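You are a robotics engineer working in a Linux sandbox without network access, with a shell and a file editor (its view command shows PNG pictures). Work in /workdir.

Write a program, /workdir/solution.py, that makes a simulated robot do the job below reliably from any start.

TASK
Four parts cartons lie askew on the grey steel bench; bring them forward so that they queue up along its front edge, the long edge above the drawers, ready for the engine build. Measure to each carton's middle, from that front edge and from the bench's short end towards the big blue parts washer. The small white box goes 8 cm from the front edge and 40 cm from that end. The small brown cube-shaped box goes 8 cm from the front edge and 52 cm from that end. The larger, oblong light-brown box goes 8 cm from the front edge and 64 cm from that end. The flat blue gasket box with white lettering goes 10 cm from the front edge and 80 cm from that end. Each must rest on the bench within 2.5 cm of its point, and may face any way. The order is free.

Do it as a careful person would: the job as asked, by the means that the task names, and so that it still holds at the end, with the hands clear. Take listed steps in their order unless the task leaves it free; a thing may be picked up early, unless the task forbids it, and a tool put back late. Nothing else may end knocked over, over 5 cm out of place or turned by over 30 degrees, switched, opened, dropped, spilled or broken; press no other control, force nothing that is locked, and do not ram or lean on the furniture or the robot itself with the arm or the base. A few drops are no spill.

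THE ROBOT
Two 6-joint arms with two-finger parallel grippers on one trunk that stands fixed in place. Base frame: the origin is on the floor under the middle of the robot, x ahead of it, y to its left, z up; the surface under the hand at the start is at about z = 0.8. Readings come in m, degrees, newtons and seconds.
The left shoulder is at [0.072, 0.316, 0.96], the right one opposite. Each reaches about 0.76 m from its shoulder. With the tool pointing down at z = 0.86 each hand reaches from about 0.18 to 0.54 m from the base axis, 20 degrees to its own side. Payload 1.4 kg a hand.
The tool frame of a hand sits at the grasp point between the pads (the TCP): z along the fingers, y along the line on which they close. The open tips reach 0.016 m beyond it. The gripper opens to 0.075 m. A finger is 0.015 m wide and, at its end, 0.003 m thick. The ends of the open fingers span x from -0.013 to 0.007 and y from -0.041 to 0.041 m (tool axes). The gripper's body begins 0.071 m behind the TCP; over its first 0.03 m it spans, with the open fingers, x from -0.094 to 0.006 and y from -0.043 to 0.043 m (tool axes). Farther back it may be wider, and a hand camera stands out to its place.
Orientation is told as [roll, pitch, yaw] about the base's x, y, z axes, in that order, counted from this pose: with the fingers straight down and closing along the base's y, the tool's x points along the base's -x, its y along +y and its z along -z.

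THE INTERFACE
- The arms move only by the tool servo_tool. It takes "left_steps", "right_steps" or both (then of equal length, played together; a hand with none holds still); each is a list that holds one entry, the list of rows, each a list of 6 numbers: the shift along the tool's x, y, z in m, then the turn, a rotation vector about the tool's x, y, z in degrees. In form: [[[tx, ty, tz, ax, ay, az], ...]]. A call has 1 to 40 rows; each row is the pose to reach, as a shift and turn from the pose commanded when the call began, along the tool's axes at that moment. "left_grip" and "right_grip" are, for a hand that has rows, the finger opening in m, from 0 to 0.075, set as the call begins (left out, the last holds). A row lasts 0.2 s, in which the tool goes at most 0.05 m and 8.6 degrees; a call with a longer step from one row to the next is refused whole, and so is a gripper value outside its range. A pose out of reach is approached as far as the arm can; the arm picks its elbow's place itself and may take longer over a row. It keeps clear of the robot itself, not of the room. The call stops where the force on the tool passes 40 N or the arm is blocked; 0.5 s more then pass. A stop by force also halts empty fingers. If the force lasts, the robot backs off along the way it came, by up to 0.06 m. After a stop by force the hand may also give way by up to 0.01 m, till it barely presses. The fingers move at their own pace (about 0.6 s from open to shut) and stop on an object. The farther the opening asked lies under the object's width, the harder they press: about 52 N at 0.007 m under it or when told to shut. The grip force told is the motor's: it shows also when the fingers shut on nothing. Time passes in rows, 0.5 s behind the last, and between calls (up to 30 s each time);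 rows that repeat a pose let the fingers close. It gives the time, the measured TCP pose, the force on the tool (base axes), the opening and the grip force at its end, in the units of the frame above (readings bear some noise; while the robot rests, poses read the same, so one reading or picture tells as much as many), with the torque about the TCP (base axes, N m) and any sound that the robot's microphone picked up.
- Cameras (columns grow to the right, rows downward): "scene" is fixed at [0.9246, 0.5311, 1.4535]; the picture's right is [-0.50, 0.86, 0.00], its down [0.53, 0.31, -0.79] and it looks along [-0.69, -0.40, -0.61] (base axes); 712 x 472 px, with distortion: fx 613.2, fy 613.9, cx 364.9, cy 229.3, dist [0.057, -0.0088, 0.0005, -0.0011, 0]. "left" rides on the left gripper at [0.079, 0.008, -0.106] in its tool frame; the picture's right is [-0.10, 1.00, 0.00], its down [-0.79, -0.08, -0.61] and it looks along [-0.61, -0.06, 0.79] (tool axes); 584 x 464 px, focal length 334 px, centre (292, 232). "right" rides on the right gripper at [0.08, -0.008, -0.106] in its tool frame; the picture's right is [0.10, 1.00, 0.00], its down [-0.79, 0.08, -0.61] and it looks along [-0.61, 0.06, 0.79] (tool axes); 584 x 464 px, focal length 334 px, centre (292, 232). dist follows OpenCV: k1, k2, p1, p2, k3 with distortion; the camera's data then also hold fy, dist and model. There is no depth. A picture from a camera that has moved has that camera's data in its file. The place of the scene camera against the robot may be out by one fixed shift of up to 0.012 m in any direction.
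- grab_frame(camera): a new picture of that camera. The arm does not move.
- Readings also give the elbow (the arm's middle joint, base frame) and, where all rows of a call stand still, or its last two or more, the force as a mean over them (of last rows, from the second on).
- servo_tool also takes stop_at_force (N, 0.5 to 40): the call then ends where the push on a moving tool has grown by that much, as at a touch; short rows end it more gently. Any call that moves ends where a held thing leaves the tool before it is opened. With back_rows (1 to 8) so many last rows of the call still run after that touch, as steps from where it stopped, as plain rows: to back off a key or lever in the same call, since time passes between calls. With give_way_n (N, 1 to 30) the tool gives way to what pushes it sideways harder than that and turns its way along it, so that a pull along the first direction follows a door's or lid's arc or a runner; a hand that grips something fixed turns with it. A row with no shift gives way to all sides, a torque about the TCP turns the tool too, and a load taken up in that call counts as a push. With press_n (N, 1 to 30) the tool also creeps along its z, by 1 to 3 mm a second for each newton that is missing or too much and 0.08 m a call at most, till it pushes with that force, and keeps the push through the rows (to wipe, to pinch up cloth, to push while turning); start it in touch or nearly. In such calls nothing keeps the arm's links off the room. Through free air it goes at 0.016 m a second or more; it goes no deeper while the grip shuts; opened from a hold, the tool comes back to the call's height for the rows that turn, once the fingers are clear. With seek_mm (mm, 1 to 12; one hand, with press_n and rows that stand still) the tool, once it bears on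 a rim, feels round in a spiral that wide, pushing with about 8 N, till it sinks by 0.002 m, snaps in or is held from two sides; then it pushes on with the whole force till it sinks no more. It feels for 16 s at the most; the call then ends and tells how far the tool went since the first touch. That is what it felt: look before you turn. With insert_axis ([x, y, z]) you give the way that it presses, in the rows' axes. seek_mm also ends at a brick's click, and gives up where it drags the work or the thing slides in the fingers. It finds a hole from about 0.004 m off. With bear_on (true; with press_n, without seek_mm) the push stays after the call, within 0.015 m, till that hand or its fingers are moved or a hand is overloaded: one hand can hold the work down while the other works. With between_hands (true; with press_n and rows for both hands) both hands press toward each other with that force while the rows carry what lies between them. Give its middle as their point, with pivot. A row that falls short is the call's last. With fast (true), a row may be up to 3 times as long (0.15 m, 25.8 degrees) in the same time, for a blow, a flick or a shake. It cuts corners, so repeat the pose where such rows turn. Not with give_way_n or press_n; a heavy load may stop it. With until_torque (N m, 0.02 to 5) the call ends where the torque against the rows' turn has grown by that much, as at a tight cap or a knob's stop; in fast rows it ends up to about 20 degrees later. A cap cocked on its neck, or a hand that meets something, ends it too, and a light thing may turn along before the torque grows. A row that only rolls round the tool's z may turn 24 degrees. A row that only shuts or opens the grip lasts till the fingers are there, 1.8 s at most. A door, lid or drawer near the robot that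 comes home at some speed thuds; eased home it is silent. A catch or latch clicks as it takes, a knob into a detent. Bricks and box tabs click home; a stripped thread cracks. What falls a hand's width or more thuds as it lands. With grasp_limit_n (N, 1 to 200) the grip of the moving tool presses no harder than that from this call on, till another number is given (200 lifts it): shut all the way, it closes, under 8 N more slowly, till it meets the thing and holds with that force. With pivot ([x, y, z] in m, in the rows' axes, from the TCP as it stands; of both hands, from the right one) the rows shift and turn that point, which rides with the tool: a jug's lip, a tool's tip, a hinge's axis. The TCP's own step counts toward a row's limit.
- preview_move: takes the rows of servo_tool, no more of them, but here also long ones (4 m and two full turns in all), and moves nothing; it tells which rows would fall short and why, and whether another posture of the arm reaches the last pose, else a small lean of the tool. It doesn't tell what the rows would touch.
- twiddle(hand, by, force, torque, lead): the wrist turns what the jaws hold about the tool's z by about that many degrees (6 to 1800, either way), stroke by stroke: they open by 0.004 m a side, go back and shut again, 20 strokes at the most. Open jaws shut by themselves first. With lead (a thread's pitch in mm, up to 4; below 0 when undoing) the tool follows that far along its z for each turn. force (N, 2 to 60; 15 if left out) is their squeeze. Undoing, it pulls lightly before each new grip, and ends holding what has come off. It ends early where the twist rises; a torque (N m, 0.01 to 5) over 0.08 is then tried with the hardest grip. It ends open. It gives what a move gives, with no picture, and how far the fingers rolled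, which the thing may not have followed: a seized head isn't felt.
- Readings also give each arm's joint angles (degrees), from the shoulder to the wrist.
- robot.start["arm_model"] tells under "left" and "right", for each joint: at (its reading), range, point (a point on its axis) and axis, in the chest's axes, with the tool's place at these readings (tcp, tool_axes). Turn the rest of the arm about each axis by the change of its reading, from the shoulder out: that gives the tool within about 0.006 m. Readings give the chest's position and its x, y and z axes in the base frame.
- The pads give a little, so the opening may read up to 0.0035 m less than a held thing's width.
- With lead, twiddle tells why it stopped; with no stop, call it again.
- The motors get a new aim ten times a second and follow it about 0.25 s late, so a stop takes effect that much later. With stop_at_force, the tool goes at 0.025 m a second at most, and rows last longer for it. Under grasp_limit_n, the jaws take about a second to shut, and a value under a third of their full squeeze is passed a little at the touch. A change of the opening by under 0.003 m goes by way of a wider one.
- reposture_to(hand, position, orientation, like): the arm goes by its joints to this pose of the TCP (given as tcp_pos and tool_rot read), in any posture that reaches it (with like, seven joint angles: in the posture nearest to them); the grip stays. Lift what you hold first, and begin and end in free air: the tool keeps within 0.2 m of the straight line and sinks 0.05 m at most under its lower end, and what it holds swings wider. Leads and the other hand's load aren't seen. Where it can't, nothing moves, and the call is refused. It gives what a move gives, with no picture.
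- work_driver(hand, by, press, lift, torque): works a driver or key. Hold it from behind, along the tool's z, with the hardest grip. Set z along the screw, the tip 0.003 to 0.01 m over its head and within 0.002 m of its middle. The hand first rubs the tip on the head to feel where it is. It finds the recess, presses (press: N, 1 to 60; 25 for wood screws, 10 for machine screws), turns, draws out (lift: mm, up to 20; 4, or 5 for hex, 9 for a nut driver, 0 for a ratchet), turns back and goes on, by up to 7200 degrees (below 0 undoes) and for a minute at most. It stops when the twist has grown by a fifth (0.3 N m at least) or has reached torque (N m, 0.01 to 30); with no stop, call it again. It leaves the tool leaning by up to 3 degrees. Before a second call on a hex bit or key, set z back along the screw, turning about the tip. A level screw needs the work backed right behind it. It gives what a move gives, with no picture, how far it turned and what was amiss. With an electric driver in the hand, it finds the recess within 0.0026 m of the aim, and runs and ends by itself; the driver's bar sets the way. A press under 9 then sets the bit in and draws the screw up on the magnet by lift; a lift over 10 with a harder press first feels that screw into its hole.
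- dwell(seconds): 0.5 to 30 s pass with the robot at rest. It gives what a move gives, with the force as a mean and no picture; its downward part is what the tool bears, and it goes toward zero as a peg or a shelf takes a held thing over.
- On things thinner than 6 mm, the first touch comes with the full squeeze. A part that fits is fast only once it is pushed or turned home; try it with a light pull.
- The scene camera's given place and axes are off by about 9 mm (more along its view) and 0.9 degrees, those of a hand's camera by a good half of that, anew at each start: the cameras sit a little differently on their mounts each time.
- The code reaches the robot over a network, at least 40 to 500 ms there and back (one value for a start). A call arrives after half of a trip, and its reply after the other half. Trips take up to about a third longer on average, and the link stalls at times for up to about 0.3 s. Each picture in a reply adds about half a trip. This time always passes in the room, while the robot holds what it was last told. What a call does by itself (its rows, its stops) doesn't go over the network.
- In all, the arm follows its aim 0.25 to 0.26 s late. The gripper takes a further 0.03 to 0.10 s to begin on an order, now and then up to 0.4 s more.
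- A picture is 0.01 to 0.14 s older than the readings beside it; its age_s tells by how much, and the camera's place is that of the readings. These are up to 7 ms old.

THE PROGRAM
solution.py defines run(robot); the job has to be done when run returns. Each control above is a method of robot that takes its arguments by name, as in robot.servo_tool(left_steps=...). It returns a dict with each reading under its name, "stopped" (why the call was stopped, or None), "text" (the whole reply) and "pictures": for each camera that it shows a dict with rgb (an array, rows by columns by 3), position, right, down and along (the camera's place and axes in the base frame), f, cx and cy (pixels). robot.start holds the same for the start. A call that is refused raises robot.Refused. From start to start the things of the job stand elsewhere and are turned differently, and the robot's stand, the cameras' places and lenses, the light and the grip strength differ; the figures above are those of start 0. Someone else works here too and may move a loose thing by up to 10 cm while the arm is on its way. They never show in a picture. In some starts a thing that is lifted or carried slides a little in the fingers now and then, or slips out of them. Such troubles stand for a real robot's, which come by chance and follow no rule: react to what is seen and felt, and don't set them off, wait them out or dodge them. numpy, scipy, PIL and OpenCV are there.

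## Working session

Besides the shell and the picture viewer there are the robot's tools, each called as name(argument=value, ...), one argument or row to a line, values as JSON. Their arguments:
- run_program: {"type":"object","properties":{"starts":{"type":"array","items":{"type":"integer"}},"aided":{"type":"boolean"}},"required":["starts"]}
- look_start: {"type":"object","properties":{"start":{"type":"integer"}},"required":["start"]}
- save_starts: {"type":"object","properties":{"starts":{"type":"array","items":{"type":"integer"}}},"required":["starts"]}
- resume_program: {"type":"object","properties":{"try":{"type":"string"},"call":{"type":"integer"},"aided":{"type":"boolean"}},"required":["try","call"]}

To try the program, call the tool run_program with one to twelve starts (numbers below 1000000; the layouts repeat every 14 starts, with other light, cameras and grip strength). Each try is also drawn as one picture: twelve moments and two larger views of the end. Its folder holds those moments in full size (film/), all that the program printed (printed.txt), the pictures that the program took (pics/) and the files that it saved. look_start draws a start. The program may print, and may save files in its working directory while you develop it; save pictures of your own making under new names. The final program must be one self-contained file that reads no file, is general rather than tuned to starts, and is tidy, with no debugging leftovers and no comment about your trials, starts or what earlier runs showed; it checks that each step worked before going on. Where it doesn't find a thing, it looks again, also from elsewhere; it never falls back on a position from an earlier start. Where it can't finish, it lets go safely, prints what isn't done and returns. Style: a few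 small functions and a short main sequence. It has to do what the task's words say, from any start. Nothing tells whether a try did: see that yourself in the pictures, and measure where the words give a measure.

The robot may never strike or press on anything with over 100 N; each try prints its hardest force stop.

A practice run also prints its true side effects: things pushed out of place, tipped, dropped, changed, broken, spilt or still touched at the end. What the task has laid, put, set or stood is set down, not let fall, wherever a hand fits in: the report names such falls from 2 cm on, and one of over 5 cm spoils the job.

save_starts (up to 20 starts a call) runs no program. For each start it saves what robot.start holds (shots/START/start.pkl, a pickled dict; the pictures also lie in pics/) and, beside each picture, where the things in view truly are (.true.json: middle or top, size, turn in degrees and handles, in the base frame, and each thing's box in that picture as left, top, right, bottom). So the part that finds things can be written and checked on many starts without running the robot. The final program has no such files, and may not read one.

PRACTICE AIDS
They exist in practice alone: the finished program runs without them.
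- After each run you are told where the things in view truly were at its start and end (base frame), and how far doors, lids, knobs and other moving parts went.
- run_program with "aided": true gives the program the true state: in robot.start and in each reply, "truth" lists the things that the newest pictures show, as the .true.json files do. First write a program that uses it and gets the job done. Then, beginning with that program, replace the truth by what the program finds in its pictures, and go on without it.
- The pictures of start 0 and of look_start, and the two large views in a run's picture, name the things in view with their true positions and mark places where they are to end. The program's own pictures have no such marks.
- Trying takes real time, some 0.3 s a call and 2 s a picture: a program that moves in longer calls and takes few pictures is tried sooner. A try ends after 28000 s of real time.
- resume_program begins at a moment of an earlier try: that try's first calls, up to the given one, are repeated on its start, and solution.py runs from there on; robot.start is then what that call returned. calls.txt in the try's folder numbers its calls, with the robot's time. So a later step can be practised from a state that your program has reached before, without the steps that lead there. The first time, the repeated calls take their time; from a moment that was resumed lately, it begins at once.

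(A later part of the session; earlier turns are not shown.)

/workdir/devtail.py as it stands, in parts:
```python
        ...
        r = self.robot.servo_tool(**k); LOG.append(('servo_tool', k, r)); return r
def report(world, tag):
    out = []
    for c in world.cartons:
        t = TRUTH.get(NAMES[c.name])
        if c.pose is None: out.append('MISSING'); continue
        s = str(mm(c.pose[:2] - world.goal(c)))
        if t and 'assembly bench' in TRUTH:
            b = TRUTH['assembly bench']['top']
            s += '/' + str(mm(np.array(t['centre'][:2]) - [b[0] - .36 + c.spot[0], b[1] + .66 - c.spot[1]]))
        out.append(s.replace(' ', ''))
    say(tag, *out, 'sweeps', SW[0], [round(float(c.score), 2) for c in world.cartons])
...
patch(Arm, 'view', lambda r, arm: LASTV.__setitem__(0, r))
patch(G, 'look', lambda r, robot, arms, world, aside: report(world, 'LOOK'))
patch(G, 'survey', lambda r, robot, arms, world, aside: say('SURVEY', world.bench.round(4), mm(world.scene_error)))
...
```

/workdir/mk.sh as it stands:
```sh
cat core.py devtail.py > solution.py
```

run_program(
  starts=[40,2,7,23,26,31],
  aided=true,
)

```text
start 40: the program crashed; ended at 453 s after 185 calls; force stops 0; side effects: none; picture: runs/013_start40/film.png
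truly, at the start (base frame, m): dowel box middle [0.549, 0.412, 0.812], turned -139.0 degrees; assembly bench top [0.71, 0.04, 0.8], turned -90.0 degrees; seal box middle [0.553, 0.199, 0.834], turned -103.0 degrees; bearing box middle [0.54, 0.046, 0.827], turned -70.0 degrees; gasket box middle [0.479, -0.397, 0.815], turned -110.0 degrees; gasket drawer middle [0.541, 0.325, 0.682], slid to 0.0 (shut 0.0, open 0.36); paste brush middle [0.67, 0.262, 0.805], turned -85.0 degrees; torque setting grip middle [0.657, -0.149, 0.815], turned to 200.0 degrees (shut 0.0, open 300.0)
truly, at the end (base frame, m): dowel box middle [0.434, 0.3, 0.812], turned -139.0 degrees; assembly bench top [0.71, 0.04, 0.8], turned -90.0 degrees; seal box middle [0.437, 0.175, 0.834], turned -104.0 degrees; bearing box middle [0.442, 0.06, 0.827], turned -48.0 degrees; gasket box middle [0.449, -0.103, 0.815], turned -109.0 degrees
truly, parts that move: gasket drawer slides from 0 (shut) to 360 (open) mm: 0 at the start, 0 to 0 on the way, 0 at the end; torque setting grip turns from 0 (shut) to 300 (open) degrees: 200 at the start, 200 to 200 on the way, 200 at the end; fastener drawer slides from 0 (shut) to 360 (open) mm: 0 at the start, 0 to 0 on the way, 0 at the end; tester reset button slides from 0 (shut) to 4 (open) mm: -0 at the start, -0 to -0 on the way, -0 at the end; number 2 connecting rod turns from -28 (shut) to 28 (open) degrees: 28 at the start, 28 to 28 on the way, 28 at the end
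Traceback (most recent call last):
  File "solution.py", line 806, in run
    _run(Spy(robot))
    ~~~~^^^^^^^^^^^^
  File "solution.py", line 747, in run
    report(world)
    ~~~~~~^^^^^^^
TypeError: report() missing 1 required positional argument: 'tag'

start 2: the program crashed; ended at 383 s after 174 calls; force stops 0; side effects: none; picture: runs/013_start2/film.png
truly, at the start (base frame, m): dowel box middle [0.534, 0.444, 0.812], turned -129.0 degrees; assembly bench top [0.66, 0.04, 0.8], turned -90.0 degrees; seal box middle [0.515, 0.218, 0.834], turned 133.0 degrees; bearing box middle [0.505, 0.088, 0.827], turned -70.0 degrees; gasket box middle [0.415, -0.381, 0.815], turned -110.0 degrees; torque setting grip middle [0.607, -0.149, 0.815], turned to 200.0 degrees (shut 0.0, open 300.0); fastener drawer middle [0.491, -0.245, 0.682], slid to 0.0 (shut 0.0, open 0.36)
truly, at the end (base frame, m): dowel box middle [0.384, 0.305, 0.812], turned -129.0 degrees; assembly bench top [0.66, 0.04, 0.8], turned -90.0 degrees; seal box middle [0.384, 0.183, 0.834], turned 134.0 degrees; bearing box middle [0.379, 0.058, 0.827], turned -55.0 degrees; gasket box middle [0.4, -0.102, 0.815], turned -109.0 degrees
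truly, parts that move: torque setting grip turns from 0 (shut) to 300 (open) degrees: 200 at the start, 200 to 200 on the way, 200 at the end; fastener drawer slides from 0 (shut) to 360 (open) mm: 0 at the start, 0 to 0 on the way, 0 at the end; gasket drawer slides from 0 (shut) to 360 (open) mm: 0 at the start, 0 to 0 on the way, 0 at the end; number 2 connecting rod turns from -28 (shut) to 28 (open) degrees: 28 at the start, 28 to 28 on the way, 28 at the end
Traceback (most recent call last):
  File "solution.py", line 806, in run
    _run(Spy(robot))
    ~~~~^^^^^^^^^^^^
  File "solution.py", line 747, in run
    report(world)
    ~~~~~~^^^^^^^
TypeError: report() missing 1 required positional argument: 'tag'

start 7: the program crashed; ended at 222 s after 106 calls; force stops 0; side effects: none; picture: runs/013_start7/film.png
truly, at the start (base frame, m): dowel box middle [0.486, 0.502, 0.812], turned 134.0 degrees; assembly bench top [0.61, 0.09, 0.8], turned -90.0 degrees; seal box middle [0.481, 0.255, 0.834], turned 127.0 degrees; bearing box middle [0.45, 0.151, 0.827], turned -70.0 degrees; gasket box middle [0.372, -0.167, 0.815], turned -110.0 degrees; torque wrench middle [0.553, -0.337, 0.818], turned 89.0 degrees; fastener drawer middle [0.441, -0.195, 0.682], slid to 0.0 (shut 0.0, open 0.36); breaker bar middle [0.625, -0.266, 0.818], turned 90.0 degrees; socket middle [0.55, -0.49, 0.845], turned 89.0 degrees; torque setting grip middle [0.557, -0.099, 0.815], turned to 200.0 degrees (shut 0.0, open 300.0); socket middle [0.625, -0.49, 0.844], turned 90.0 degrees; socket middle [0.695, -0.22, 0.82], turned -90.0 degrees; socket middle [0.695, -0.17, 0.82], turned -90.0 degrees; new valve lifter middle [0.685, -0.05, 0.824], turned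 -90.0 degrees; gasket drawer middle [0.441, 0.375, 0.682], slid to 0.0 (shut 0.0, open 0.36); sponge middle [0.57, 0.61, 0.816]
truly, at the end (base frame, m): dowel box middle [0.335, 0.355, 0.812], turned 133.0 degrees; assembly bench top [0.61, 0.09, 0.8], turned -90.0 degrees; seal box middle [0.336, 0.233, 0.834], turned 126.0 degrees; bearing box middle [0.336, 0.111, 0.827], turned -64.0 degrees; gasket box middle [0.352, -0.049, 0.815], turned -110.0 degrees
truly, parts that move: fastener drawer slides from 0 (shut) to 360 (open) mm: 0 at the start, 0 to 0 on the way, 0 at the end; torque setting grip turns from 0 (shut) to 300 (open) degrees: 200 at the start, 200 to 200 on the way, 200 at the end; gasket drawer slides from 0 (shut) to 360 (open) mm: 0 at the start, 0 to 0 on the way, 0 at the end; number 1 connecting rod turns from -28 (shut) to 28 (open) degrees: 28 at the start, 28 to 28 on the way, 28 at the end; number 2 connecting rod turns from -28 (shut) to 28 (open) degrees: 28 at the start, 28 to 28 on the way, 28 at the end
Traceback (most recent call last):
  File "solution.py", line 806, in run
    _run(Spy(robot))
    ~~~~^^^^^^^^^^^^
  File "solution.py", line 747, in run
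    report(world)
    ~~~~~~^^^^^^^
TypeError: report() missing 1 required positional argument: 'tag'

start 23: the program crashed; ended at 258 s after 107 calls; force stops 0; side effects: none; picture: runs/013_start23/film.png
truly, at the start (base frame, m): dowel box middle [0.574, 0.346, 0.812], turned -174.0 degrees; assembly bench top [0.71, -0.01, 0.8], turned -90.0 degrees; seal box middle [0.584, 0.227, 0.834], turned -25.0 degrees; bearing box middle [0.562, 0.071, 0.827], turned -70.0 degrees; gasket box middle [0.477, -0.275, 0.815], turned -110.0 degrees
truly, at the end (base frame, m): dowel box middle [0.432, 0.244, 0.812], turned -174.0 degrees; assembly bench top [0.71, -0.01, 0.8], turned -90.0 degrees; seal box middle [0.435, 0.124, 0.834], turned -25.0 degrees; bearing box middle [0.436, 0.009, 0.827], turned -50.0 degrees; gasket box middle [0.449, -0.148, 0.815], turned -109.0 degrees
truly, parts that move: torque setting grip turns from 0 (shut) to 300 (open) degrees: 200 at the start, 200 to 200 on the way, 200 at the end; fastener drawer slides from 0 (shut) to 360 (open) mm: 0 at the start, 0 to 0 on the way, 0 at the end; gasket drawer slides from 0 (shut) to 360 (open) mm: 0 at the start, 0 to 0 on the way, 0 at the end; number 2 connecting rod turns from -28 (shut) to 28 (open) degrees: 28 at the start, 28 to 28 on the way, 28 at the end; number 1 connecting rod turns from -28 (shut) to 28 (open) degrees: 28 at the start, 28 to 28 on the way, 28 at the end
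Traceback (most recent call last):
  File "solution.py", line 806, in run
    _run(Spy(robot))
    ~~~~^^^^^^^^^^^^
  File "solution.py", line 747, in run
    report(world)
    ~~~~~~^^^^^^^
TypeError: report() missing 1 required positional argument: 'tag'

start 26: the program crashed; ended at 248 s after 125 calls; force stops 0; side effects: none; picture: runs/013_start26/film.png
truly, at the start (base frame, m): dowel box middle [0.549, 0.412, 0.812], turned -139.0 degrees; assembly bench top [0.71, 0.04, 0.8], turned -90.0 degrees; seal box middle [0.553, 0.199, 0.834], turned -103.0 degrees; bearing box middle [0.54, 0.046, 0.827], turned -70.0 degrees; gasket box middle [0.479, -0.397, 0.815], turned -110.0 degrees; gasket drawer middle [0.541, 0.325, 0.682], slid to 0.0 (shut 0.0, open 0.36); paste brush middle [0.67, 0.262, 0.805], turned -85.0 degrees; torque setting grip middle [0.657, -0.149, 0.815], turned to 200.0 degrees (shut 0.0, open 300.0)
truly, at the end (base frame, m): dowel box middle [0.434, 0.303, 0.812], turned -140.0 degrees; assembly bench top [0.71, 0.04, 0.8], turned -90.0 degrees; seal box middle [0.437, 0.181, 0.834], turned -103.0 degrees; bearing box middle [0.437, 0.056, 0.827], turned -48.0 degrees; gasket box middle [0.454, -0.1, 0.815], turned -95.0 degrees
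truly, parts that move: gasket drawer slides from 0 (shut) to 360 (open) mm: 0 at the start, 0 to 0 on the way, 0 at the end; torque setting grip turns from 0 (shut) to 300 (open) degrees: 200 at the start, 200 to 200 on the way, 200 at the end; fastener drawer slides from 0 (shut) to 360 (open) mm: 0 at the start, 0 to 0 on the way, 0 at the end; tester reset button slides from 0 (shut) to 4 (open) mm: -0 at the start, -0 to -0 on the way, -0 at the end; number 1 connecting rod turns from -28 (shut) to 28 (open) degrees: 28 at the start, 28 to 28 on the way, 28 at the end
Traceback (most recent call last):
  File "solution.py", line 806, in run
    _run(Spy(robot))
    ~~~~^^^^^^^^^^^^
  File "solution.py", line 747, in run
    report(world)
    ~~~~~~^^^^^^^
TypeError: report() missing 1 required positional argument: 'tag'

start 31: the program crashed; ended at 206 s after 107 calls; force stops 0; side effects: none; picture: runs/013_start31/film.png
truly, at the start (base frame, m): dowel box middle [0.539, 0.431, 0.812], turned -161.0 degrees; assembly bench top [0.66, 0.09, 0.8], turned -90.0 degrees; seal box middle [0.533, 0.338, 0.834], turned 8.0 degrees; bearing box middle [0.544, 0.158, 0.827], turned -70.0 degrees; gasket box middle [0.438, -0.161, 0.815], turned -110.0 degrees; torque wrench middle [0.603, -0.337, 0.818], turned 89.0 degrees; fastener drawer middle [0.491, -0.195, 0.682], slid to 0.0 (shut 0.0, open 0.36); socket middle [0.6, -0.49, 0.845], turned 89.0 degrees; breaker bar middle [0.675, -0.266, 0.818], turned 90.0 degrees; torque setting grip middle [0.607, -0.099, 0.815], turned to 200.0 degrees (shut 0.0, open 300.0); socket middle [0.675, -0.49, 0.844], turned 90.0 degrees; new valve lifter middle [0.735, -0.05, 0.824], turned -90.0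 degrees
truly, at the end (base frame, m): dowel box middle [0.386, 0.35, 0.812], turned -162.0 degrees; assembly bench top [0.66, 0.09, 0.8], turned -90.0 degrees; seal box middle [0.384, 0.229, 0.834], turned 8.0 degrees; bearing box middle [0.385, 0.109, 0.827], turned -51.0 degrees; gasket box middle [0.403, -0.049, 0.815], turned -110.0 degrees
truly, parts that move: fastener drawer slides from 0 (shut) to 360 (open) mm: 0 at the start, 0 to 0 on the way, 0 at the end; torque setting grip turns from 0 (shut) to 300 (open) degrees: 200 at the start, 200 to 200 on the way, 200 at the end; gasket drawer slides from 0 (shut) to 360 (open) mm: 0 at the start, 0 to 0 on the way, 0 at the end; number 2 connecting rod turns from -28 (shut) to 28 (open) degrees: 28 at the start, 28 to 28 on the way, 28 at the end; number 1 connecting rod turns from -28 (shut) to 28 (open) degrees: 28 at the start, 28 to 28 on the way, 28 at the end
Traceback (most recent call last):
  File "solution.py", line 806, in run
    _run(Spy(robot))
    ~~~~^^^^^^^^^^^^
  File "solution.py", line 747, in run
    report(world)
    ~~~~~~^^^^^^^
TypeError: report() missing 1 required positional argument: 'tag'
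```

```bash
cd /workdir && export OMP_NUM_THREADS=1 OPENBLAS_NUM_THREADS=1; sed -i 's/def report(world, tag)/def devreport(world, tag)/; s/aside: report(world/aside: devreport(world/' devtail.py && sh mk.sh && python audit.py runs/013_*; for s in 40 2; do echo == $s; grep -v '^    ' runs/013_start$s/detail.txt | grep -v reg; cat runs/013_start$s/printed.txt | head; done
```

```text
013_start2 plans 5 setb 0 sweeps 6 F 12 [] []
013_start23 plans 5 setb 0 sweeps 1 F 11 [] []
013_start26 plans 6 setb 0 sweeps 1 F 14 [] []
013_start31 plans 5 setb 0 sweeps 1 F 16 [] []
013_start40 plans 5 setb 0 sweeps 7 F 12 [] []
013_start7 plans 5 setb 0 sweeps 1 F 11 [] []
== 40
  end [[0.78, 0.82, 0.82, 0.8, 0.8, 0.84], [0.0, 0.65, 0.72, 0.0, 0.0, 0.0]]
SURVEY [0.3469 0.6996 0.0077 0.8004] [1, 10, -1, 4, 18, -5]
LOOK [31,-298]/[29,-297] [110,-13]/[110,-14] [123,21]/[123,19] [118,114]/[119,112] sweeps 2 [0.74, 0.61, 0.69, 0.65]
PLAN blue gasket box right cost 0.44 lean 0.0 yaw 30.0 at [484, -397] route [[-31, 298]]
  hand 0.76 [3, 1, 1] [ 0.9  1.2 -2.4]
LOOK [-1,-3]/[-1,-3] [110,-13]/[110,-14] [123,21]/[123,19] [118,114]/[119,112] sweeps 3 [0.7, 0.62, 0.69, 0.66]
PLAN brown cube left cost 0.60 lean 15.0 yaw -12.0 at [553, 201] route [[-123, -21]]
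  hand 0.76 [-1, 5, -2] [ 2.4  2.  -4. ]
LOOK [-1,-3]/[-1,-3] [110,-13]/[110,-14] [6,-4]/[7,-5] [118,114]/[119,112] sweeps 4 [0.7, 0.63, 0.74, 0.66]
PLAN white box left cost 0.74 lean 25.0 yaw -49.0 at [548, 414] route [[-118, -114]]
  hand 0.67 [0, -3, -4] [ 0.7  1.1 -4.1]
LOOK [-1,-4]/[-1,-3] [110,-13]/[110,-14] [6,-4]/[7,-5] [4,0]/[4,0] sweeps 5 [0.7, 0.62, 0.77, 0.6]
PLAN light-brown box left cost 1.16 lean 25.0 yaw -15.0 at [542, 47] route [[-55, 37], [-110, 13]]
  hand 0.79 [3, 8, -4] [ 3.7  1.7 -3.8]
LOOK [-1,-4]/[-1,-3] [30,-3]/[31,-3] [6,-5]/[7,-5] [4,0]/[4,0] sweeps 6 [0.59, 0.66, 0.74, 0.61]
PLAN light-brown box left cost 3.17 lean 10.0 yaw -0.0 at [462, 57] route [[-30, 3]]
  hand 0.76 [2, 7, -1] [ 2.7  1.9 -4.4]
LOOK [-1,-4]/[-1,-3] [11,0]/[12,0] [6,-5]/[7,-5] [4,0]/[4,0] sweeps 7 [0.62, 0.68, 0.76, 0.61]
Traceback (most recent call last):
  File "solution.py", line 806, in run
    _run(Spy(robot))
    ~~~~^^^^^^^^^^^^
  File "solution.py", line 747, in run
    report(world)
== 2
  end [[0.82, 0.83, 0.86, 0.84, 0.84, 0.82], [0.74, 0.56, 0.6, 0.0, 0.0, 0.0]]
SURVEY [0.2958 0.7048 0.0043 0.799 ] [7, -4, 8, 3, 7, 3]
LOOK [16,-284]/[15,-281] [125,27]/[125,28] [135,38]/[135,38] [153,144]/[154,144] sweeps 2 [0.79, 0.74, 0.76, 0.6]
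PLAN blue gasket box right cost 0.41 lean 0.0 yaw -0.0 at [415, -379] route [[-16, 284]]
  hand 0.80 [0, 4, 0] [0.6 0.9 0.1]
LOOK [0,-5]/[0,-2] [125,27]/[125,28] [134,37]/[135,38] [153,145]/[154,144] sweeps 2 [0.79, 0.73, 0.5, 0.6]
PLAN brown cube left cost 0.54 lean 5.0 yaw 45.0 at [512, 223] route [[-134, -37]]
  hand 0.82 [-2, 8, -2] [-0.6  3.8  0.3]
LOOK [0,-5]/[0,-2] [125,27]/[125,28] [4,2]/[4,3] [153,145]/[154,144] sweeps 3 [0.79, 0.73, 0.79, 0.61]
PLAN white box left cost 0.62 lean 20.0 yaw -39.0 at [531, 450] route [[-153, -145]]
  hand 0.69 [-2, 0, -5] [-3.   2.4  0.1]
LOOK [0,-5]/[0,-2] [125,27]/[125,28] [4,2]/[4,3] [4,4]/[4,5] sweeps 4 [0.79, 0.73, 0.8, 0.64]
PLAN light-brown box left cost 0.70 lean 15.0 yaw -0.0 at [503, 92] route [[-125, -27]]
  hand 0.79 [0, 12, -5] [ 0.8  3.4 -0.3]
LOOK [0,-5]/[0,-2] [16,7]/[17,9] [4,2]/[4,3] [3,4]/[4,5] sweeps 5 [0.79, 0.75, 0.8, 0.64]
PLAN light-brown box left cost 2.29 lean 0.0 yaw -0.0 at [395, 73] route [[-16, -7]]
  hand 0.77 [2, 12, -1] [1.  3.1 0.2]
LOOK [0,-5]/[0,-2] [-1,-4]/[-1,-2] [4,2]/[4,3] [3,4]/[4,5] sweeps 6 [0.79, 0.72, 0.79, 0.64]
Traceback (most recent call last):
  File "solution.py", line 806, in run
    _run(Spy(robot))
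    ~~~~^^^^^^^^^^^^
  File "solution.py", line 747, in run
    report(world)
```

View /workdir/runs/013_start40/film.png

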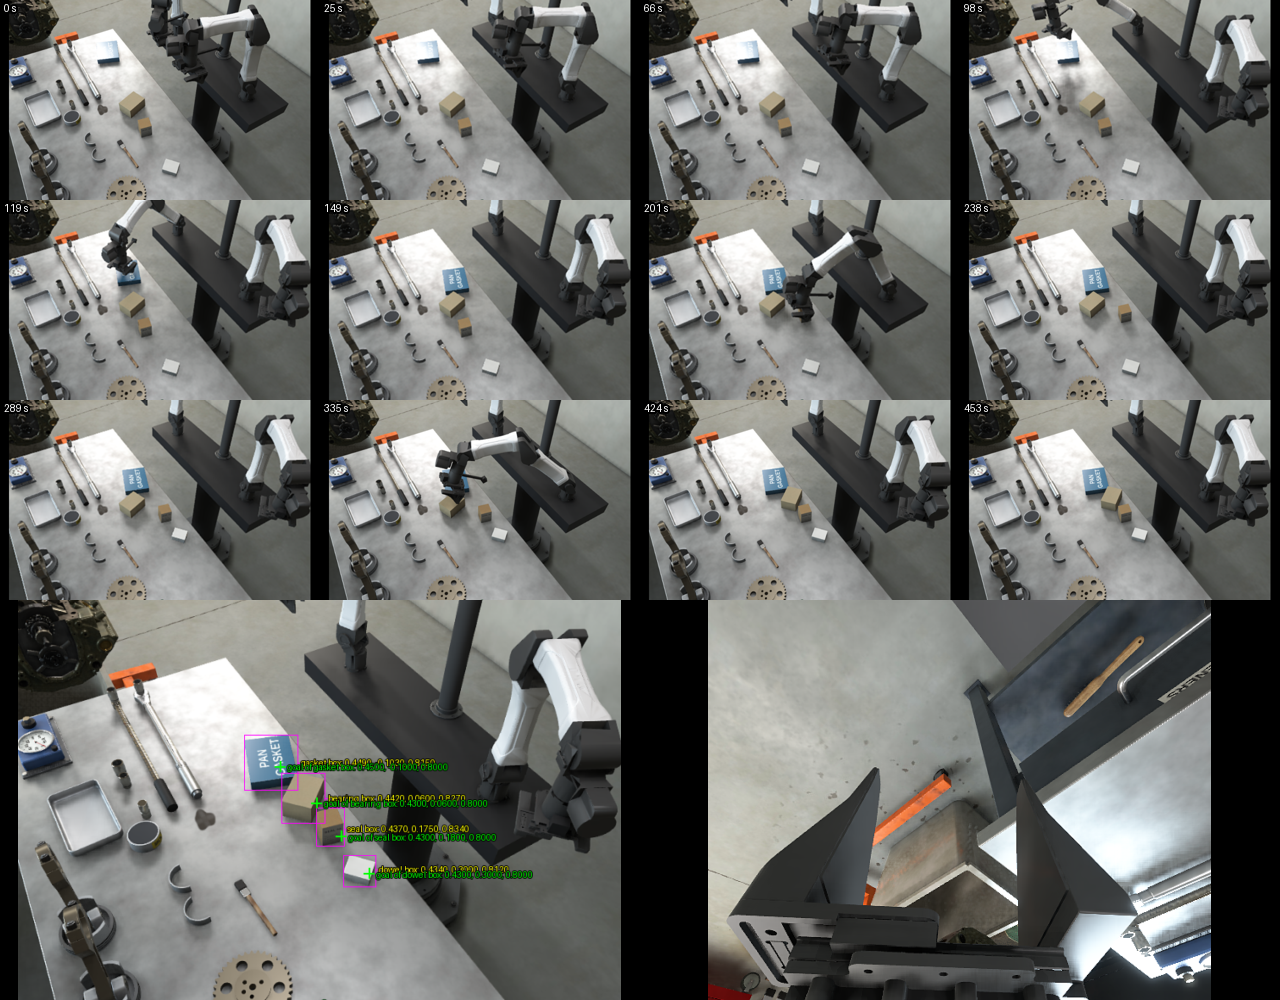

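```bash
cd /workdir && cat runs/013_start26/detail.txt | sed -n 1,140p | cut -c1-150
```

```text
      1    3.2 l [140, 500, 1000] err [0, -3, 0] rot 0.3 F [1.6, 0.4, 0.6] g 0.075  
      2    7.0 r [140, -500, 1000] err [-1, 3, 0] rot 0.4 F [-1.6, 4.5, -3.2] g 0.0751  
      4   14.7 l [265, 520, 1040] err [-2, 3, 0] rot 0.6 F [-3.0, -3.0, -2.8] g 0.075  
      6   17.1 l [265, 410, 1040] err [0, 2, -2] rot 0.2 F [1.6, 2.5, 2.0] g 0.075  
      8   20.5 l [265, 160, 1040] err [-2, 3, -2] rot 0.1 F [-2.3, 2.0, -2.2] g 0.075  
     10   24.4 l [140, 500, 1000] err [2, -5, 0] rot 0.5 F [-0.7, -3.6, -1.6] g 0.075  
     11   28.4 r [265, -120, 1040] err [0, -6, 1] rot 0.1 F [-1.5, -2.6, -2.2] g 0.0751  
     13   31.6 r [265, -340, 1040] err [-1, -4, -2] rot 0.5 F [-1.9, 1.5, -0.8] g 0.0751  
     15   34.4 r [140, -500, 1000] err [3, 4, 0] rot 0.9 F [-0.3, 2.7, -2.4] g 0.0751  
  reg 0.79 [-7, -2, 2, -6, 41, -73]
  reg 0.78 [-8, 0, 2, 10, 45, -70]
  reg 0.80 [-4, 14, -2, 60, 20, -77]
  reg 0.80 [-6, 5, -1, 6, 16, -40]
  reg 0.83 [-4, 10, 0, 25, 6, -33]
  end [[0.77, 0.84, 0.84, 0.85, 0.79, 0.84], [0.68, 0.6, 0.73, 0.0, 0.0, 0.0]]
SURVEY [0.347  0.7022 0.0078 0.8005] [4, -3, -5, 5, -1, 4]
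LOOK [30,-299]/[29,-297] [109,-14]/[110,-14] [122,19]/[123,19] [119,112]/[119,112] sweeps 1 [0.81, 0.62, 0.68, 0.69]
PLAN blue gasket box right cost 0.44 lean 0.0 yaw 30.0 at [483, -395] route [[-30, 299]]
     18   48.9 r [483, -395, 932] err [-1, -6, 3] rot 1.2 F [-11.5, 1.5, -3.1] g 0.0751  
     19   50.6 r [483, -395, 907] err [0, -6, 1] rot 1.0 F [3.6, -0.8, 1.1] g 0.0751  
  reg 0.72 [3, 2, 1, 15, 16, -31]
  hand 0.73 [3, 2, 1] [ 0.9  0.6 -1.5]
     22   53.4 r [481, -392, 907] err [-2, -6, -8] rot 1.8 F [7.3, -1.6, 0.9] g 0.066  
     23   54.8 r [481, -392, 885] err [-2, -6, -5] rot 1.4 F [1.5, -1.0, -1.0] g 0.066  
     24   56.2 r [482, -392, 863] err [-1, -6, 1] rot 0.9 F [2.7, -1.2, 0.4] g 0.066  
     25   57.6 r [481, -392, 845] err [0, -7, 4] rot 1.0 F [0.3, 0.1, 0.8] g 0.066  
     26   59.6 r [481, -392, 845] err [2, -7, 1] rot 1.2 F [3.7, -0.6, 5.3] g 0.066 P 
     27   61.5 r [475, -332, 845] err [3, -21, 2] rot 2.5 F [3.9, -3.1, 7.3] g 0.0657 P 
     28   63.2 r [468, -272, 845] err [3, -21, 2] rot 2.7 F [5.4, -3.1, 7.4] g 0.0656 P 
     29   65.1 r [462, -213, 845] err [2, -20, 2] rot 2.8 F [-4.3, -2.9, 5.6] g 0.0657 P 
     30   66.8 r [456, -153, 845] err [4, -20, 2] rot 2.5 F [-4.5, -4.9, 6.9] g 0.0657 P 
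     31   68.7 r [449, -93, 845] err [5, -21, 2] rot 2.4 F [-4.1, -5.4, 6.6] g 0.0657 P 
     32   69.8 r [446, -74, 845] err [5, -21, 1] rot 2.3 F [-5.2, -6.6, 6.1] g 0.0656 P 
     33   71.0 r [451, -95, 845] err [1, -3, 2] rot 0.9 F [8.5, 4.3, 9.7] g 0.0657  
     34   72.8 r [451, -95, 933] err [-1, -5, -20] rot 0.3 F [-9.1, -4.6, -2.6] g 0.0658  
     35   77.2 r [140, -500, 1000] err [1, 1, 0] rot 1.3 F [-1.1, 2.3, -2.1] g 0.0749  
LOOK [-38,-36]/[-36,-34] [109,-14]/[110,-14] [122,19]/[123,19] [118,112]/[119,112] sweeps 1 [0.79, 0.63, 0.68, 0.69]
PLAN brown cube left cost 0.60 lean 15.0 yaw -13.0 at [553, 201] route [[-122, -19]]
     37   86.0 l [538, 205, 931] err [-1, 4, 3] rot 0.8 F [-11.8, 2.6, -3.4] g 0.075  
     38   87.8 l [538, 205, 906] err [-3, 4, -4] rot 0.8 F [6.4, -0.5, 1.3] g 0.075  
  reg 0.86 [-1, 5, -2, 48, 36, -69]
  hand 0.77 [-1, 5, -2] [ 2.6  2.  -3.6]
     41   90.2 l [543, 196, 906] err [-3, 5, -6] rot 1.5 F [7.2, -1.0, 1.4] g 0.075  
     42   91.6 l [549, 194, 885] err [-1, 6, 7] rot 1.0 F [-3.0, 0.5, 0.6] g 0.075  
     43   93.0 l [552, 192, 863] err [0, 5, 9] rot 1.1 F [-1.2, 1.1, 1.7] g 0.075  
     44   94.4 l [555, 191, 841] err [1, 5, 8] rot 1.1 F [-0.1, 0.1, 2.1] g 0.075  
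     45   97.0 l [555, 191, 841] err [-1, 4, 3] rot 0.7 F [4.2, -1.0, 1.4] g 0.0497  
     46   98.7 l [555, 191, 873] err [-4, 5, -9] rot 1.1 F [-2.6, 0.8, -2.6] g 0.0497  
     47  100.4 l [495, 182, 873] err [-4, 5, -9] rot 1.4 F [6.1, -0.1, -1.3] g 0.0497  
     48  102.2 l [437, 173, 873] err [-4, 6, -8] rot 1.3 F [5.7, -1.2, -1.1] g 0.0497  
     49  104.3 l [437, 173, 838] err [-2, 4, 6] rot 0.5 F [0.1, -0.1, 3.3] g 0.0497  
     50  105.7 l [437, 173, 838] err [-3, 5, 3] rot 0.5 F [-2.0, 0.9, 1.1] g 0.0749  
     51  106.7 l [434, 178, 838] err [-3, 3, -1] rot 0.5 F [1.2, -0.8, 1.0] g 0.0749  
     52  108.7 l [434, 178, 936] err [-2, 3, -9] rot 1.1 F [-1.7, -0.1, -1.9] g 0.0749  
     53  112.5 l [140, 500, 1000] err [2, 0, 1] rot 1.4 F [-0.7, -3.3, -2.2] g 0.0749  
LOOK [-37,-36]/[-36,-34] [109,-14]/[110,-14] [5,1]/[7,1] [119,112]/[119,112] sweeps 1 [0.79, 0.63, 0.68, 0.69]
PLAN white box left cost 0.74 lean 25.0 yaw -49.0 at [549, 415] route [[-119, -112]]
     55  120.9 l [524, 444, 930] err [-6, -2, 3] rot 0.7 F [-10.1, -4.7, -3.6] g 0.0749  
     56  122.7 l [524, 444, 905] err [-5, -1, 3] rot 0.7 F [1.9, 0.0, 1.4] g 0.0749  
  reg 0.75 [0, -1, -1, 27, 22, -70]
  hand 0.68 [-1, -1, -3] [ 1.1  1.2 -3.7]
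     59  125.5 l [528, 447, 905] err [-6, -3, -3] rot 1.2 F [0.1, -0.2, -1.4] g 0.0749  
     60  127.0 l [535, 440, 885] err [-4, -1, 6] rot 0.7 F [-1.3, 0.4, 0.5] g 0.0749  
     61  128.3 l [540, 433, 865] err [-4, 0, 8] rot 0.6 F [-0.7, -0.1, 1.5] g 0.0749  
     62  129.9 l [545, 426, 845] err [-4, 0, 6] rot 0.5 F [-7.2, -1.5, 0.2] g 0.0749  
     63  131.3 l [550, 419, 825] err [-3, 0, 8] rot 0.6 F [-1.1, 0.5, 1.2] g 0.0749  
     64  132.3 l [551, 417, 818] err [-3, 0, 7] rot 0.6 F [-0.2, 2.0, 1.8] g 0.0749  
     65  134.8 l [551, 417, 818] err [-4, -1, 4] rot 0.2 F [-5.2, -2.0, 0.2] g 0.0497  
     66  136.3 l [551, 417, 848] err [-9, -2, -13] rot 2.0 F [-1.0, -1.2, -3.4] g 0.0497  
     67  138.1 l [508, 375, 848] err [-7, -1, -8] rot 1.8 F [4.1, 3.0, -0.5] g 0.0497  
     68  139.9 l [465, 333, 848] err [-7, -1, -5] rot 1.7 F [5.4, 1.3, -1.7] g 0.0497  
     69  141.6 l [437, 305, 848] err [-8, 0, -4] rot 1.7 F [4.6, 2.8, -0.2] g 0.0497  
     70  143.6 l [437, 305, 813] err [-5, -1, 7] rot 0.6 F [0.0, 0.7, 6.0] g 0.0497  
     71  145.0 l [437, 305, 813] err [-1, 1, 8] rot 0.8 F [0.1, 0.1, 4.8] g 0.0747  
     72  146.0 l [436, 307, 813] err [0, 0, 8] rot 0.5 F [2.0, 1.6, 5.5] g 0.0747  
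     73  148.2 l [436, 307, 927] err [-6, -1, -7] rot 1.4 F [-0.1, 1.1, -2.0] g 0.0747  
     74  152.2 l [140, 500, 1000] err [1, -1, 0] rot 1.4 F [-0.8, -3.3, -1.8] g 0.0747  
LOOK [-38,-35]/[-36,-34] [109,-14]/[110,-14] [5,1]/[7,1] [3,4]/[4,3] sweeps 1 [0.79, 0.63, 0.68, 0.67]
PLAN light-brown box left cost 0.87 lean 25.0 yaw -0.0 at [541, 49] route [[-109, 14]]
     76  161.2 l [518, 49, 930] err [3, 4, 4] rot 1.4 F [-11.5, 7.6, -4.2] g 0.0747  
     77  162.9 l [518, 49, 905] err [1, 5, -5] rot 1.7 F [6.2, -4.3, 1.1] g 0.0747  
  reg 0.84 [1, 9, -4, 68, 36, -62]
  hand 0.80 [0, 7, -4] [ 3.9  2.1 -2.5]
     80  167.0 l [516, 35, 905] err [2, 6, -6] rot 1.2 F [5.7, -2.4, 0.1] g 0.0572  
     81  168.4 l [528, 34, 886] err [2, 4, 4] rot 0.7 F [-6.6, 3.9, -1.6] g 0.0419  
     82  169.8 l [532, 36, 869] err [2, 2, 9] rot 1.0 F [-0.3, -1.4, 2.0] g 0.0419  
     83  170.9 l [532, 38, 865] err [3, 1, 12] rot 0.9 F [3.9, -4.3, 5.3] g 0.0419  
     84  172.9 l [532, 38, 865] err [3, 1, 12] rot 0.9 F [6.6, -4.1, 6.6] g 0.0419 P 
     85  174.7 l [472, 45, 865] err [28, -3, 13] rot 6.2 F [4.2, -1.5, 4.0] g 0.042 P 
     86  176.5 l [413, 53, 865] err [37, -7, 13] rot 8.5 F [5.0, -1.3, 5.4] g 0.0419 P 
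     87  177.9 l [383, 61, 865] err [39, -12, 13] rot 9.5 F [4.9, -3.0, 7.0] g 0.0419 P 
     88  178.9 l [381, 65, 865] err [41, -15, 13] rot 10.4 F [5.0, -2.4, 5.5] g 0.0417 P 
     89  179.9 l [379, 69, 865] err [42, -18, 13] rot 11.0 F [4.0, -3.6, 5.4] g 0.0417 P 
     90  181.1 l [421, 51, 865] err [17, -4, 14] rot 5.0 F [-4.0, 0.3, 12.3] g 0.0419  
     91  182.5 l [421, 51, 921] err [1, 6, -30] rot 1.4 F [-0.8, -0.7, -2.9] g 0.0418  
     92  186.9 l [140, 500, 1000] err [3, -2, -3] rot 1.3 F [-0.8, -5.2, -3.8] g 0.0746  
LOOK [-38,-36]/[-36,-34] [29,-2]/[31,-2] [5,1]/[7,1] [3,4]/[4,3] sweeps 1 [0.79, 0.68, 0.64, 0.67]
PLAN light-brown box left cost 1.59 lean 0.0 yaw 60.0 at [461, 61] route [[-29, 2]]
     94  195.7 l [461, 61, 932] err [-3, 1, 3] rot 0.7 F [0.9, 0.0, 0.4] g 0.0746  
     95  197.5 l [461, 61, 907] err [-4, 1, -2] rot 0.6 F [4.4, -2.5, 0.9] g 0.0746  
  reg 0.79 [-2, 8, -1, 31, 48, -82]
  hand 0.75 [-3, 7, -2] [ 2.   2.2 -4.8]
     98  201.3 l [468, 52, 907] err [-5, 4, -5] rot 0.9 F [-5.0, 2.8, -2.5] g 0.0508  
     99  202.7 l [468, 50, 885] err [-5, 3, -3] rot 0.5 F [4.5, -1.2, 0.6] g 0.0414  
    100  203.9 l [469, 50, 876] err [-5, 3, 1] rot 0.3 F [2.2, -0.2, 1.2] g 0.0414  
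    101  205.9 l [469, 50, 876] err [-4, 2, -2] rot 0.5 F [5.6, -2.2, 4.6] g 0.0414 P 
    102  207.3 l [434, 53, 876] err [16, -2, 0] rot 4.7 F [9.7, -2.9, 4.9] g 0.0405 P 
    103  208.5 l [414, 57, 876] err [20, -5, 1] rot 5.8 F [5.5, -1.7, 5.0] g 0.0403 P 
    104  209.5 l [410, 61, 876] err [23, -9, 1] rot 6.8 F [6.1, -1.2, 5.7] g 0.0403 P 
    105  210.5 l [407, 64, 876] err [26, -12, 2] rot 7.7 F [7.5, -2.2, 5.7] g 0.0403 P 
    106  211.7 l [433, 52, 876] err [2, 0, 3] rot 2.2 F [2.2, 0.3, 8.0] g 0.0405  
    107  213.1 l [433, 52, 932] err [-6, 2, -28] rot 1.3 F [-2.5, 1.6, -2.7] g 0.0405  
    108  217.5 l [140, 500, 1000] err [3, -2, -1] rot 1.7 F [0.8, -0.9, -1.2] g 0.0747  
LOOK [-38,-35]/[-36,-34] [6,-4]/[7,-4] [5,1]/[7,1] [3,4]/[4,3] sweeps 1 [0.79, 0.69, 0.68, 0.67]
PLAN blue gasket box right cost 2.16 lean 0.0 yaw -0.0 at [416, -132] route [[38, 35]]
    110  225.8 r [416, -132, 932] err [-1, -2, 11] rot 1.0 F [-8.6, -4.2, -2.4] g 0.0749  
    111  227.6 r [416, -132, 907] err [2, -1, 13] rot 1.4 F [0.0, -0.9, 1.7] g 0.0749  
  reg 0.83 [4, -2, 1, 10, 32, -34]
  hand 0.78 [3, -2, 1] [ 0.6  1.7 -2.2]
    114  230.1 r [410, -130, 907] err [0, 1, 2] rot 1.2 F [6.3, 2.1, 0.2] g 0.0659  
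    115  231.5 r [411, -130, 885] err [1, 2, 8] rot 1.1 F [3.1, 1.2, 0.8] g 0.0659  
    116  232.9 r [411, -131, 863] err [3, 3, 13] rot 1.6 F [0.3, 0.5, 1.8] g 0.0659  
    117  234.3 r [410, -133, 841] err [2, 4, 14] rot 1.6 F [1.9, 0.7, 2.1] g 0.0659  
    118  235.5 r [410, -135, 832] err [2, 4, 14] rot 1.4 F [-1.2, -0.5, 2.1] g 0.0659  
    119  237.5 r [410, -135, 832] err [1, 4, 14] rot 1.4 F [2.2, 0.4, 5.0] g 0.0659 P 
    120  239.3 r [451, -96, 832] err [-8, -5, 13] rot 1.4 F [-6.1, -3.7, 5.0] g 0.0659 P 
    121  240.5 r [461, -87, 832] err [-9, -6, 13] rot 1.5 F [-7.3, -5.5, 5.6] g 0.0657 P 
    122  241.5 r [452, -92, 832] err [0, 0, 13] rot 0.6 F [5.6, 2.2, 8.2] g 0.066  
    123  243.5 r [452, -92, 922] err [1, 1, -1] rot 1.0 F [-10.0, -5.6, -2.9] g 0.066  
    124  247.9 r [140, -500, 1000] err [0, 2, -3] rot 0.5 F [-1.8, 3.7, -2.2] g 0.0753  
LOOK [2,-1]/[4,0] [6,-4]/[7,-4] [5,1]/[7,1] [3,4]/[4,3] sweeps 1 [0.79, 0.68, 0.68, 0.67]
```

View /workdir/runs/013_start26/film.png

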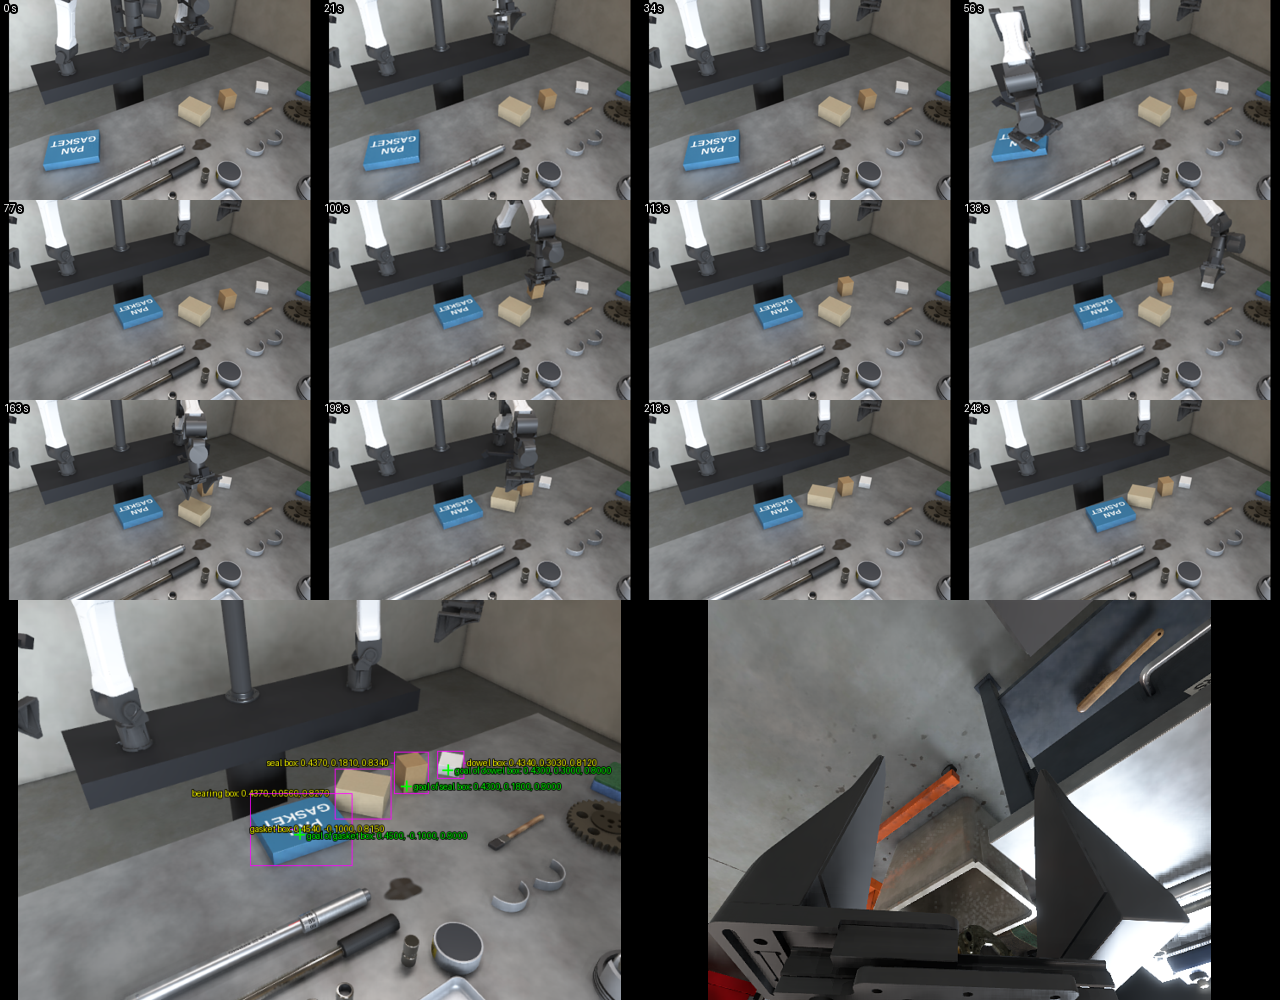

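```bash
cd /workdir && python - <<'E'
import pickle
L=pickle.load(open('runs/013_start26/log.pkl','rb'))
for i,(k,a,r) in enumerate(L[:40]):
    t=[x for x in (r.get('truth') or []) if x['name']=='gasket box']
    print(i,k,r.get('clock'),[(x['centre'],x.get('turn')) for x in t], list(r.get('pictures') or {}))
E
ls runs/013_start26/film runs/013_start26/pics | head -70
```

```text
0 start 0.0 [([0.479, -0.397, 0.815], None)] ['scene', 'right', 'left']
1 servo_tool 3.2 [([0.479, -0.397, 0.815], None)] []
2 servo_tool 7.0 [([0.479, -0.397, 0.815], None)] []
3 grab_frame None [([0.479, -0.397, 0.815], None)] ['scene']
4 servo_tool 14.7 [([0.479, -0.397, 0.815], None)] []
5 grab_frame None [([0.479, -0.397, 0.815], None)] ['left']
6 servo_tool 17.1 [([0.479, -0.397, 0.815], None)] []
7 grab_frame None [([0.479, -0.397, 0.815], None)] ['left']
8 servo_tool 20.5 [([0.479, -0.397, 0.815], None)] []
9 grab_frame None [([0.479, -0.397, 0.815], None)] ['left']
10 servo_tool 24.4 [([0.479, -0.397, 0.815], None)] []
11 servo_tool 28.4 [([0.479, -0.397, 0.815], None)] []
12 grab_frame None [([0.479, -0.397, 0.815], None)] ['right']
13 servo_tool 31.6 [([0.479, -0.397, 0.815], None)] []
14 grab_frame None [([0.479, -0.397, 0.815], None)] ['right']
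15 servo_tool 34.4 [([0.479, -0.397, 0.815], None)] []
16 grab_frame None [([0.479, -0.397, 0.815], None)] ['scene']
17 grab_frame None [([0.479, -0.397, 0.815], None)] ['scene']
18 servo_tool 48.9 [([0.479, -0.397, 0.815], None)] []
19 servo_tool 50.6 [([0.479, -0.397, 0.815], None)] []
20 grab_frame None [([0.479, -0.397, 0.815], None)] ['right']
21 grab_frame None [([0.479, -0.397, 0.815], None)] ['scene']
22 servo_tool 53.4 [([0.479, -0.397, 0.815], None)] []
23 servo_tool 54.8 [([0.427, -0.421, 0.815], None)] []
24 servo_tool 56.2 [([0.427, -0.421, 0.815], None)] []
25 servo_tool 57.6 [([0.427, -0.421, 0.815], None)] []
26 servo_tool 59.6 [([0.427, -0.421, 0.815], None)] []
27 servo_tool 61.5 [([0.423, -0.379, 0.815], None)] []
28 servo_tool 63.2 [([0.422, -0.324, 0.815], None)] []
29 servo_tool 65.1 [([0.419, -0.267, 0.815], None)] []
30 servo_tool 66.8 [([0.419, -0.209, 0.815], None)] []
31 servo_tool 68.7 [([0.415, -0.152, 0.815], None)] []
32 servo_tool 69.8 [([0.414, -0.134, 0.815], None)] []
33 servo_tool 71.0 [([0.414, -0.134, 0.815], None)] []
34 servo_tool 72.8 [([0.414, -0.134, 0.815], None)] []
35 servo_tool 77.2 [([0.414, -0.134, 0.815], None)] []
36 grab_frame None [([0.414, -0.134, 0.815], None)] ['scene']
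37 servo_tool 86.0 [([0.414, -0.134, 0.815], None)] []
38 servo_tool 87.8 [([0.414, -0.134, 0.815], None)] []
39 grab_frame None [([0.414, -0.134, 0.815], None)] ['left']
runs/013_start26/film:
00_0s.png
01_21s.png
02_34s.png
03_56s.png
04_77s.png
05_100s.png
06_113s.png
07_138s.png
08_163s.png
09_198s.png
10_218s.png
11_248s.png

runs/013_start26/pics:
000_left.json
000_left.png
000_right.json
000_right.png
000_scene.json
000_scene.png
004_scene.json
004_scene.png
007_left.json
007_left.png
009_left.json
009_left.png
012_left.json
012_left.png
016_right.json
016_right.png
018_right.json
018_right.png
021_scene.json
021_scene.png
022_scene.json
022_scene.png
026_right.json
026_right.png
027_scene.json
027_scene.png
046_scene.json
046_scene.png
050_left.json
050_left.png
051_scene.json
051_scene.png
069_scene.json
069_scene.png
073_left.json
073_left.png
074_scene.json
074_scene.png
094_scene.json
094_scene.png
098_left.json
098_left.png
099_scene.json
099_scene.png
115_scene.json
115_scene.png
119_left.json
119_left.png
120_scene.json
120_scene.png
133_scene.json
133_scene.png
136_right.json
136_right.png
137_scene.json
```

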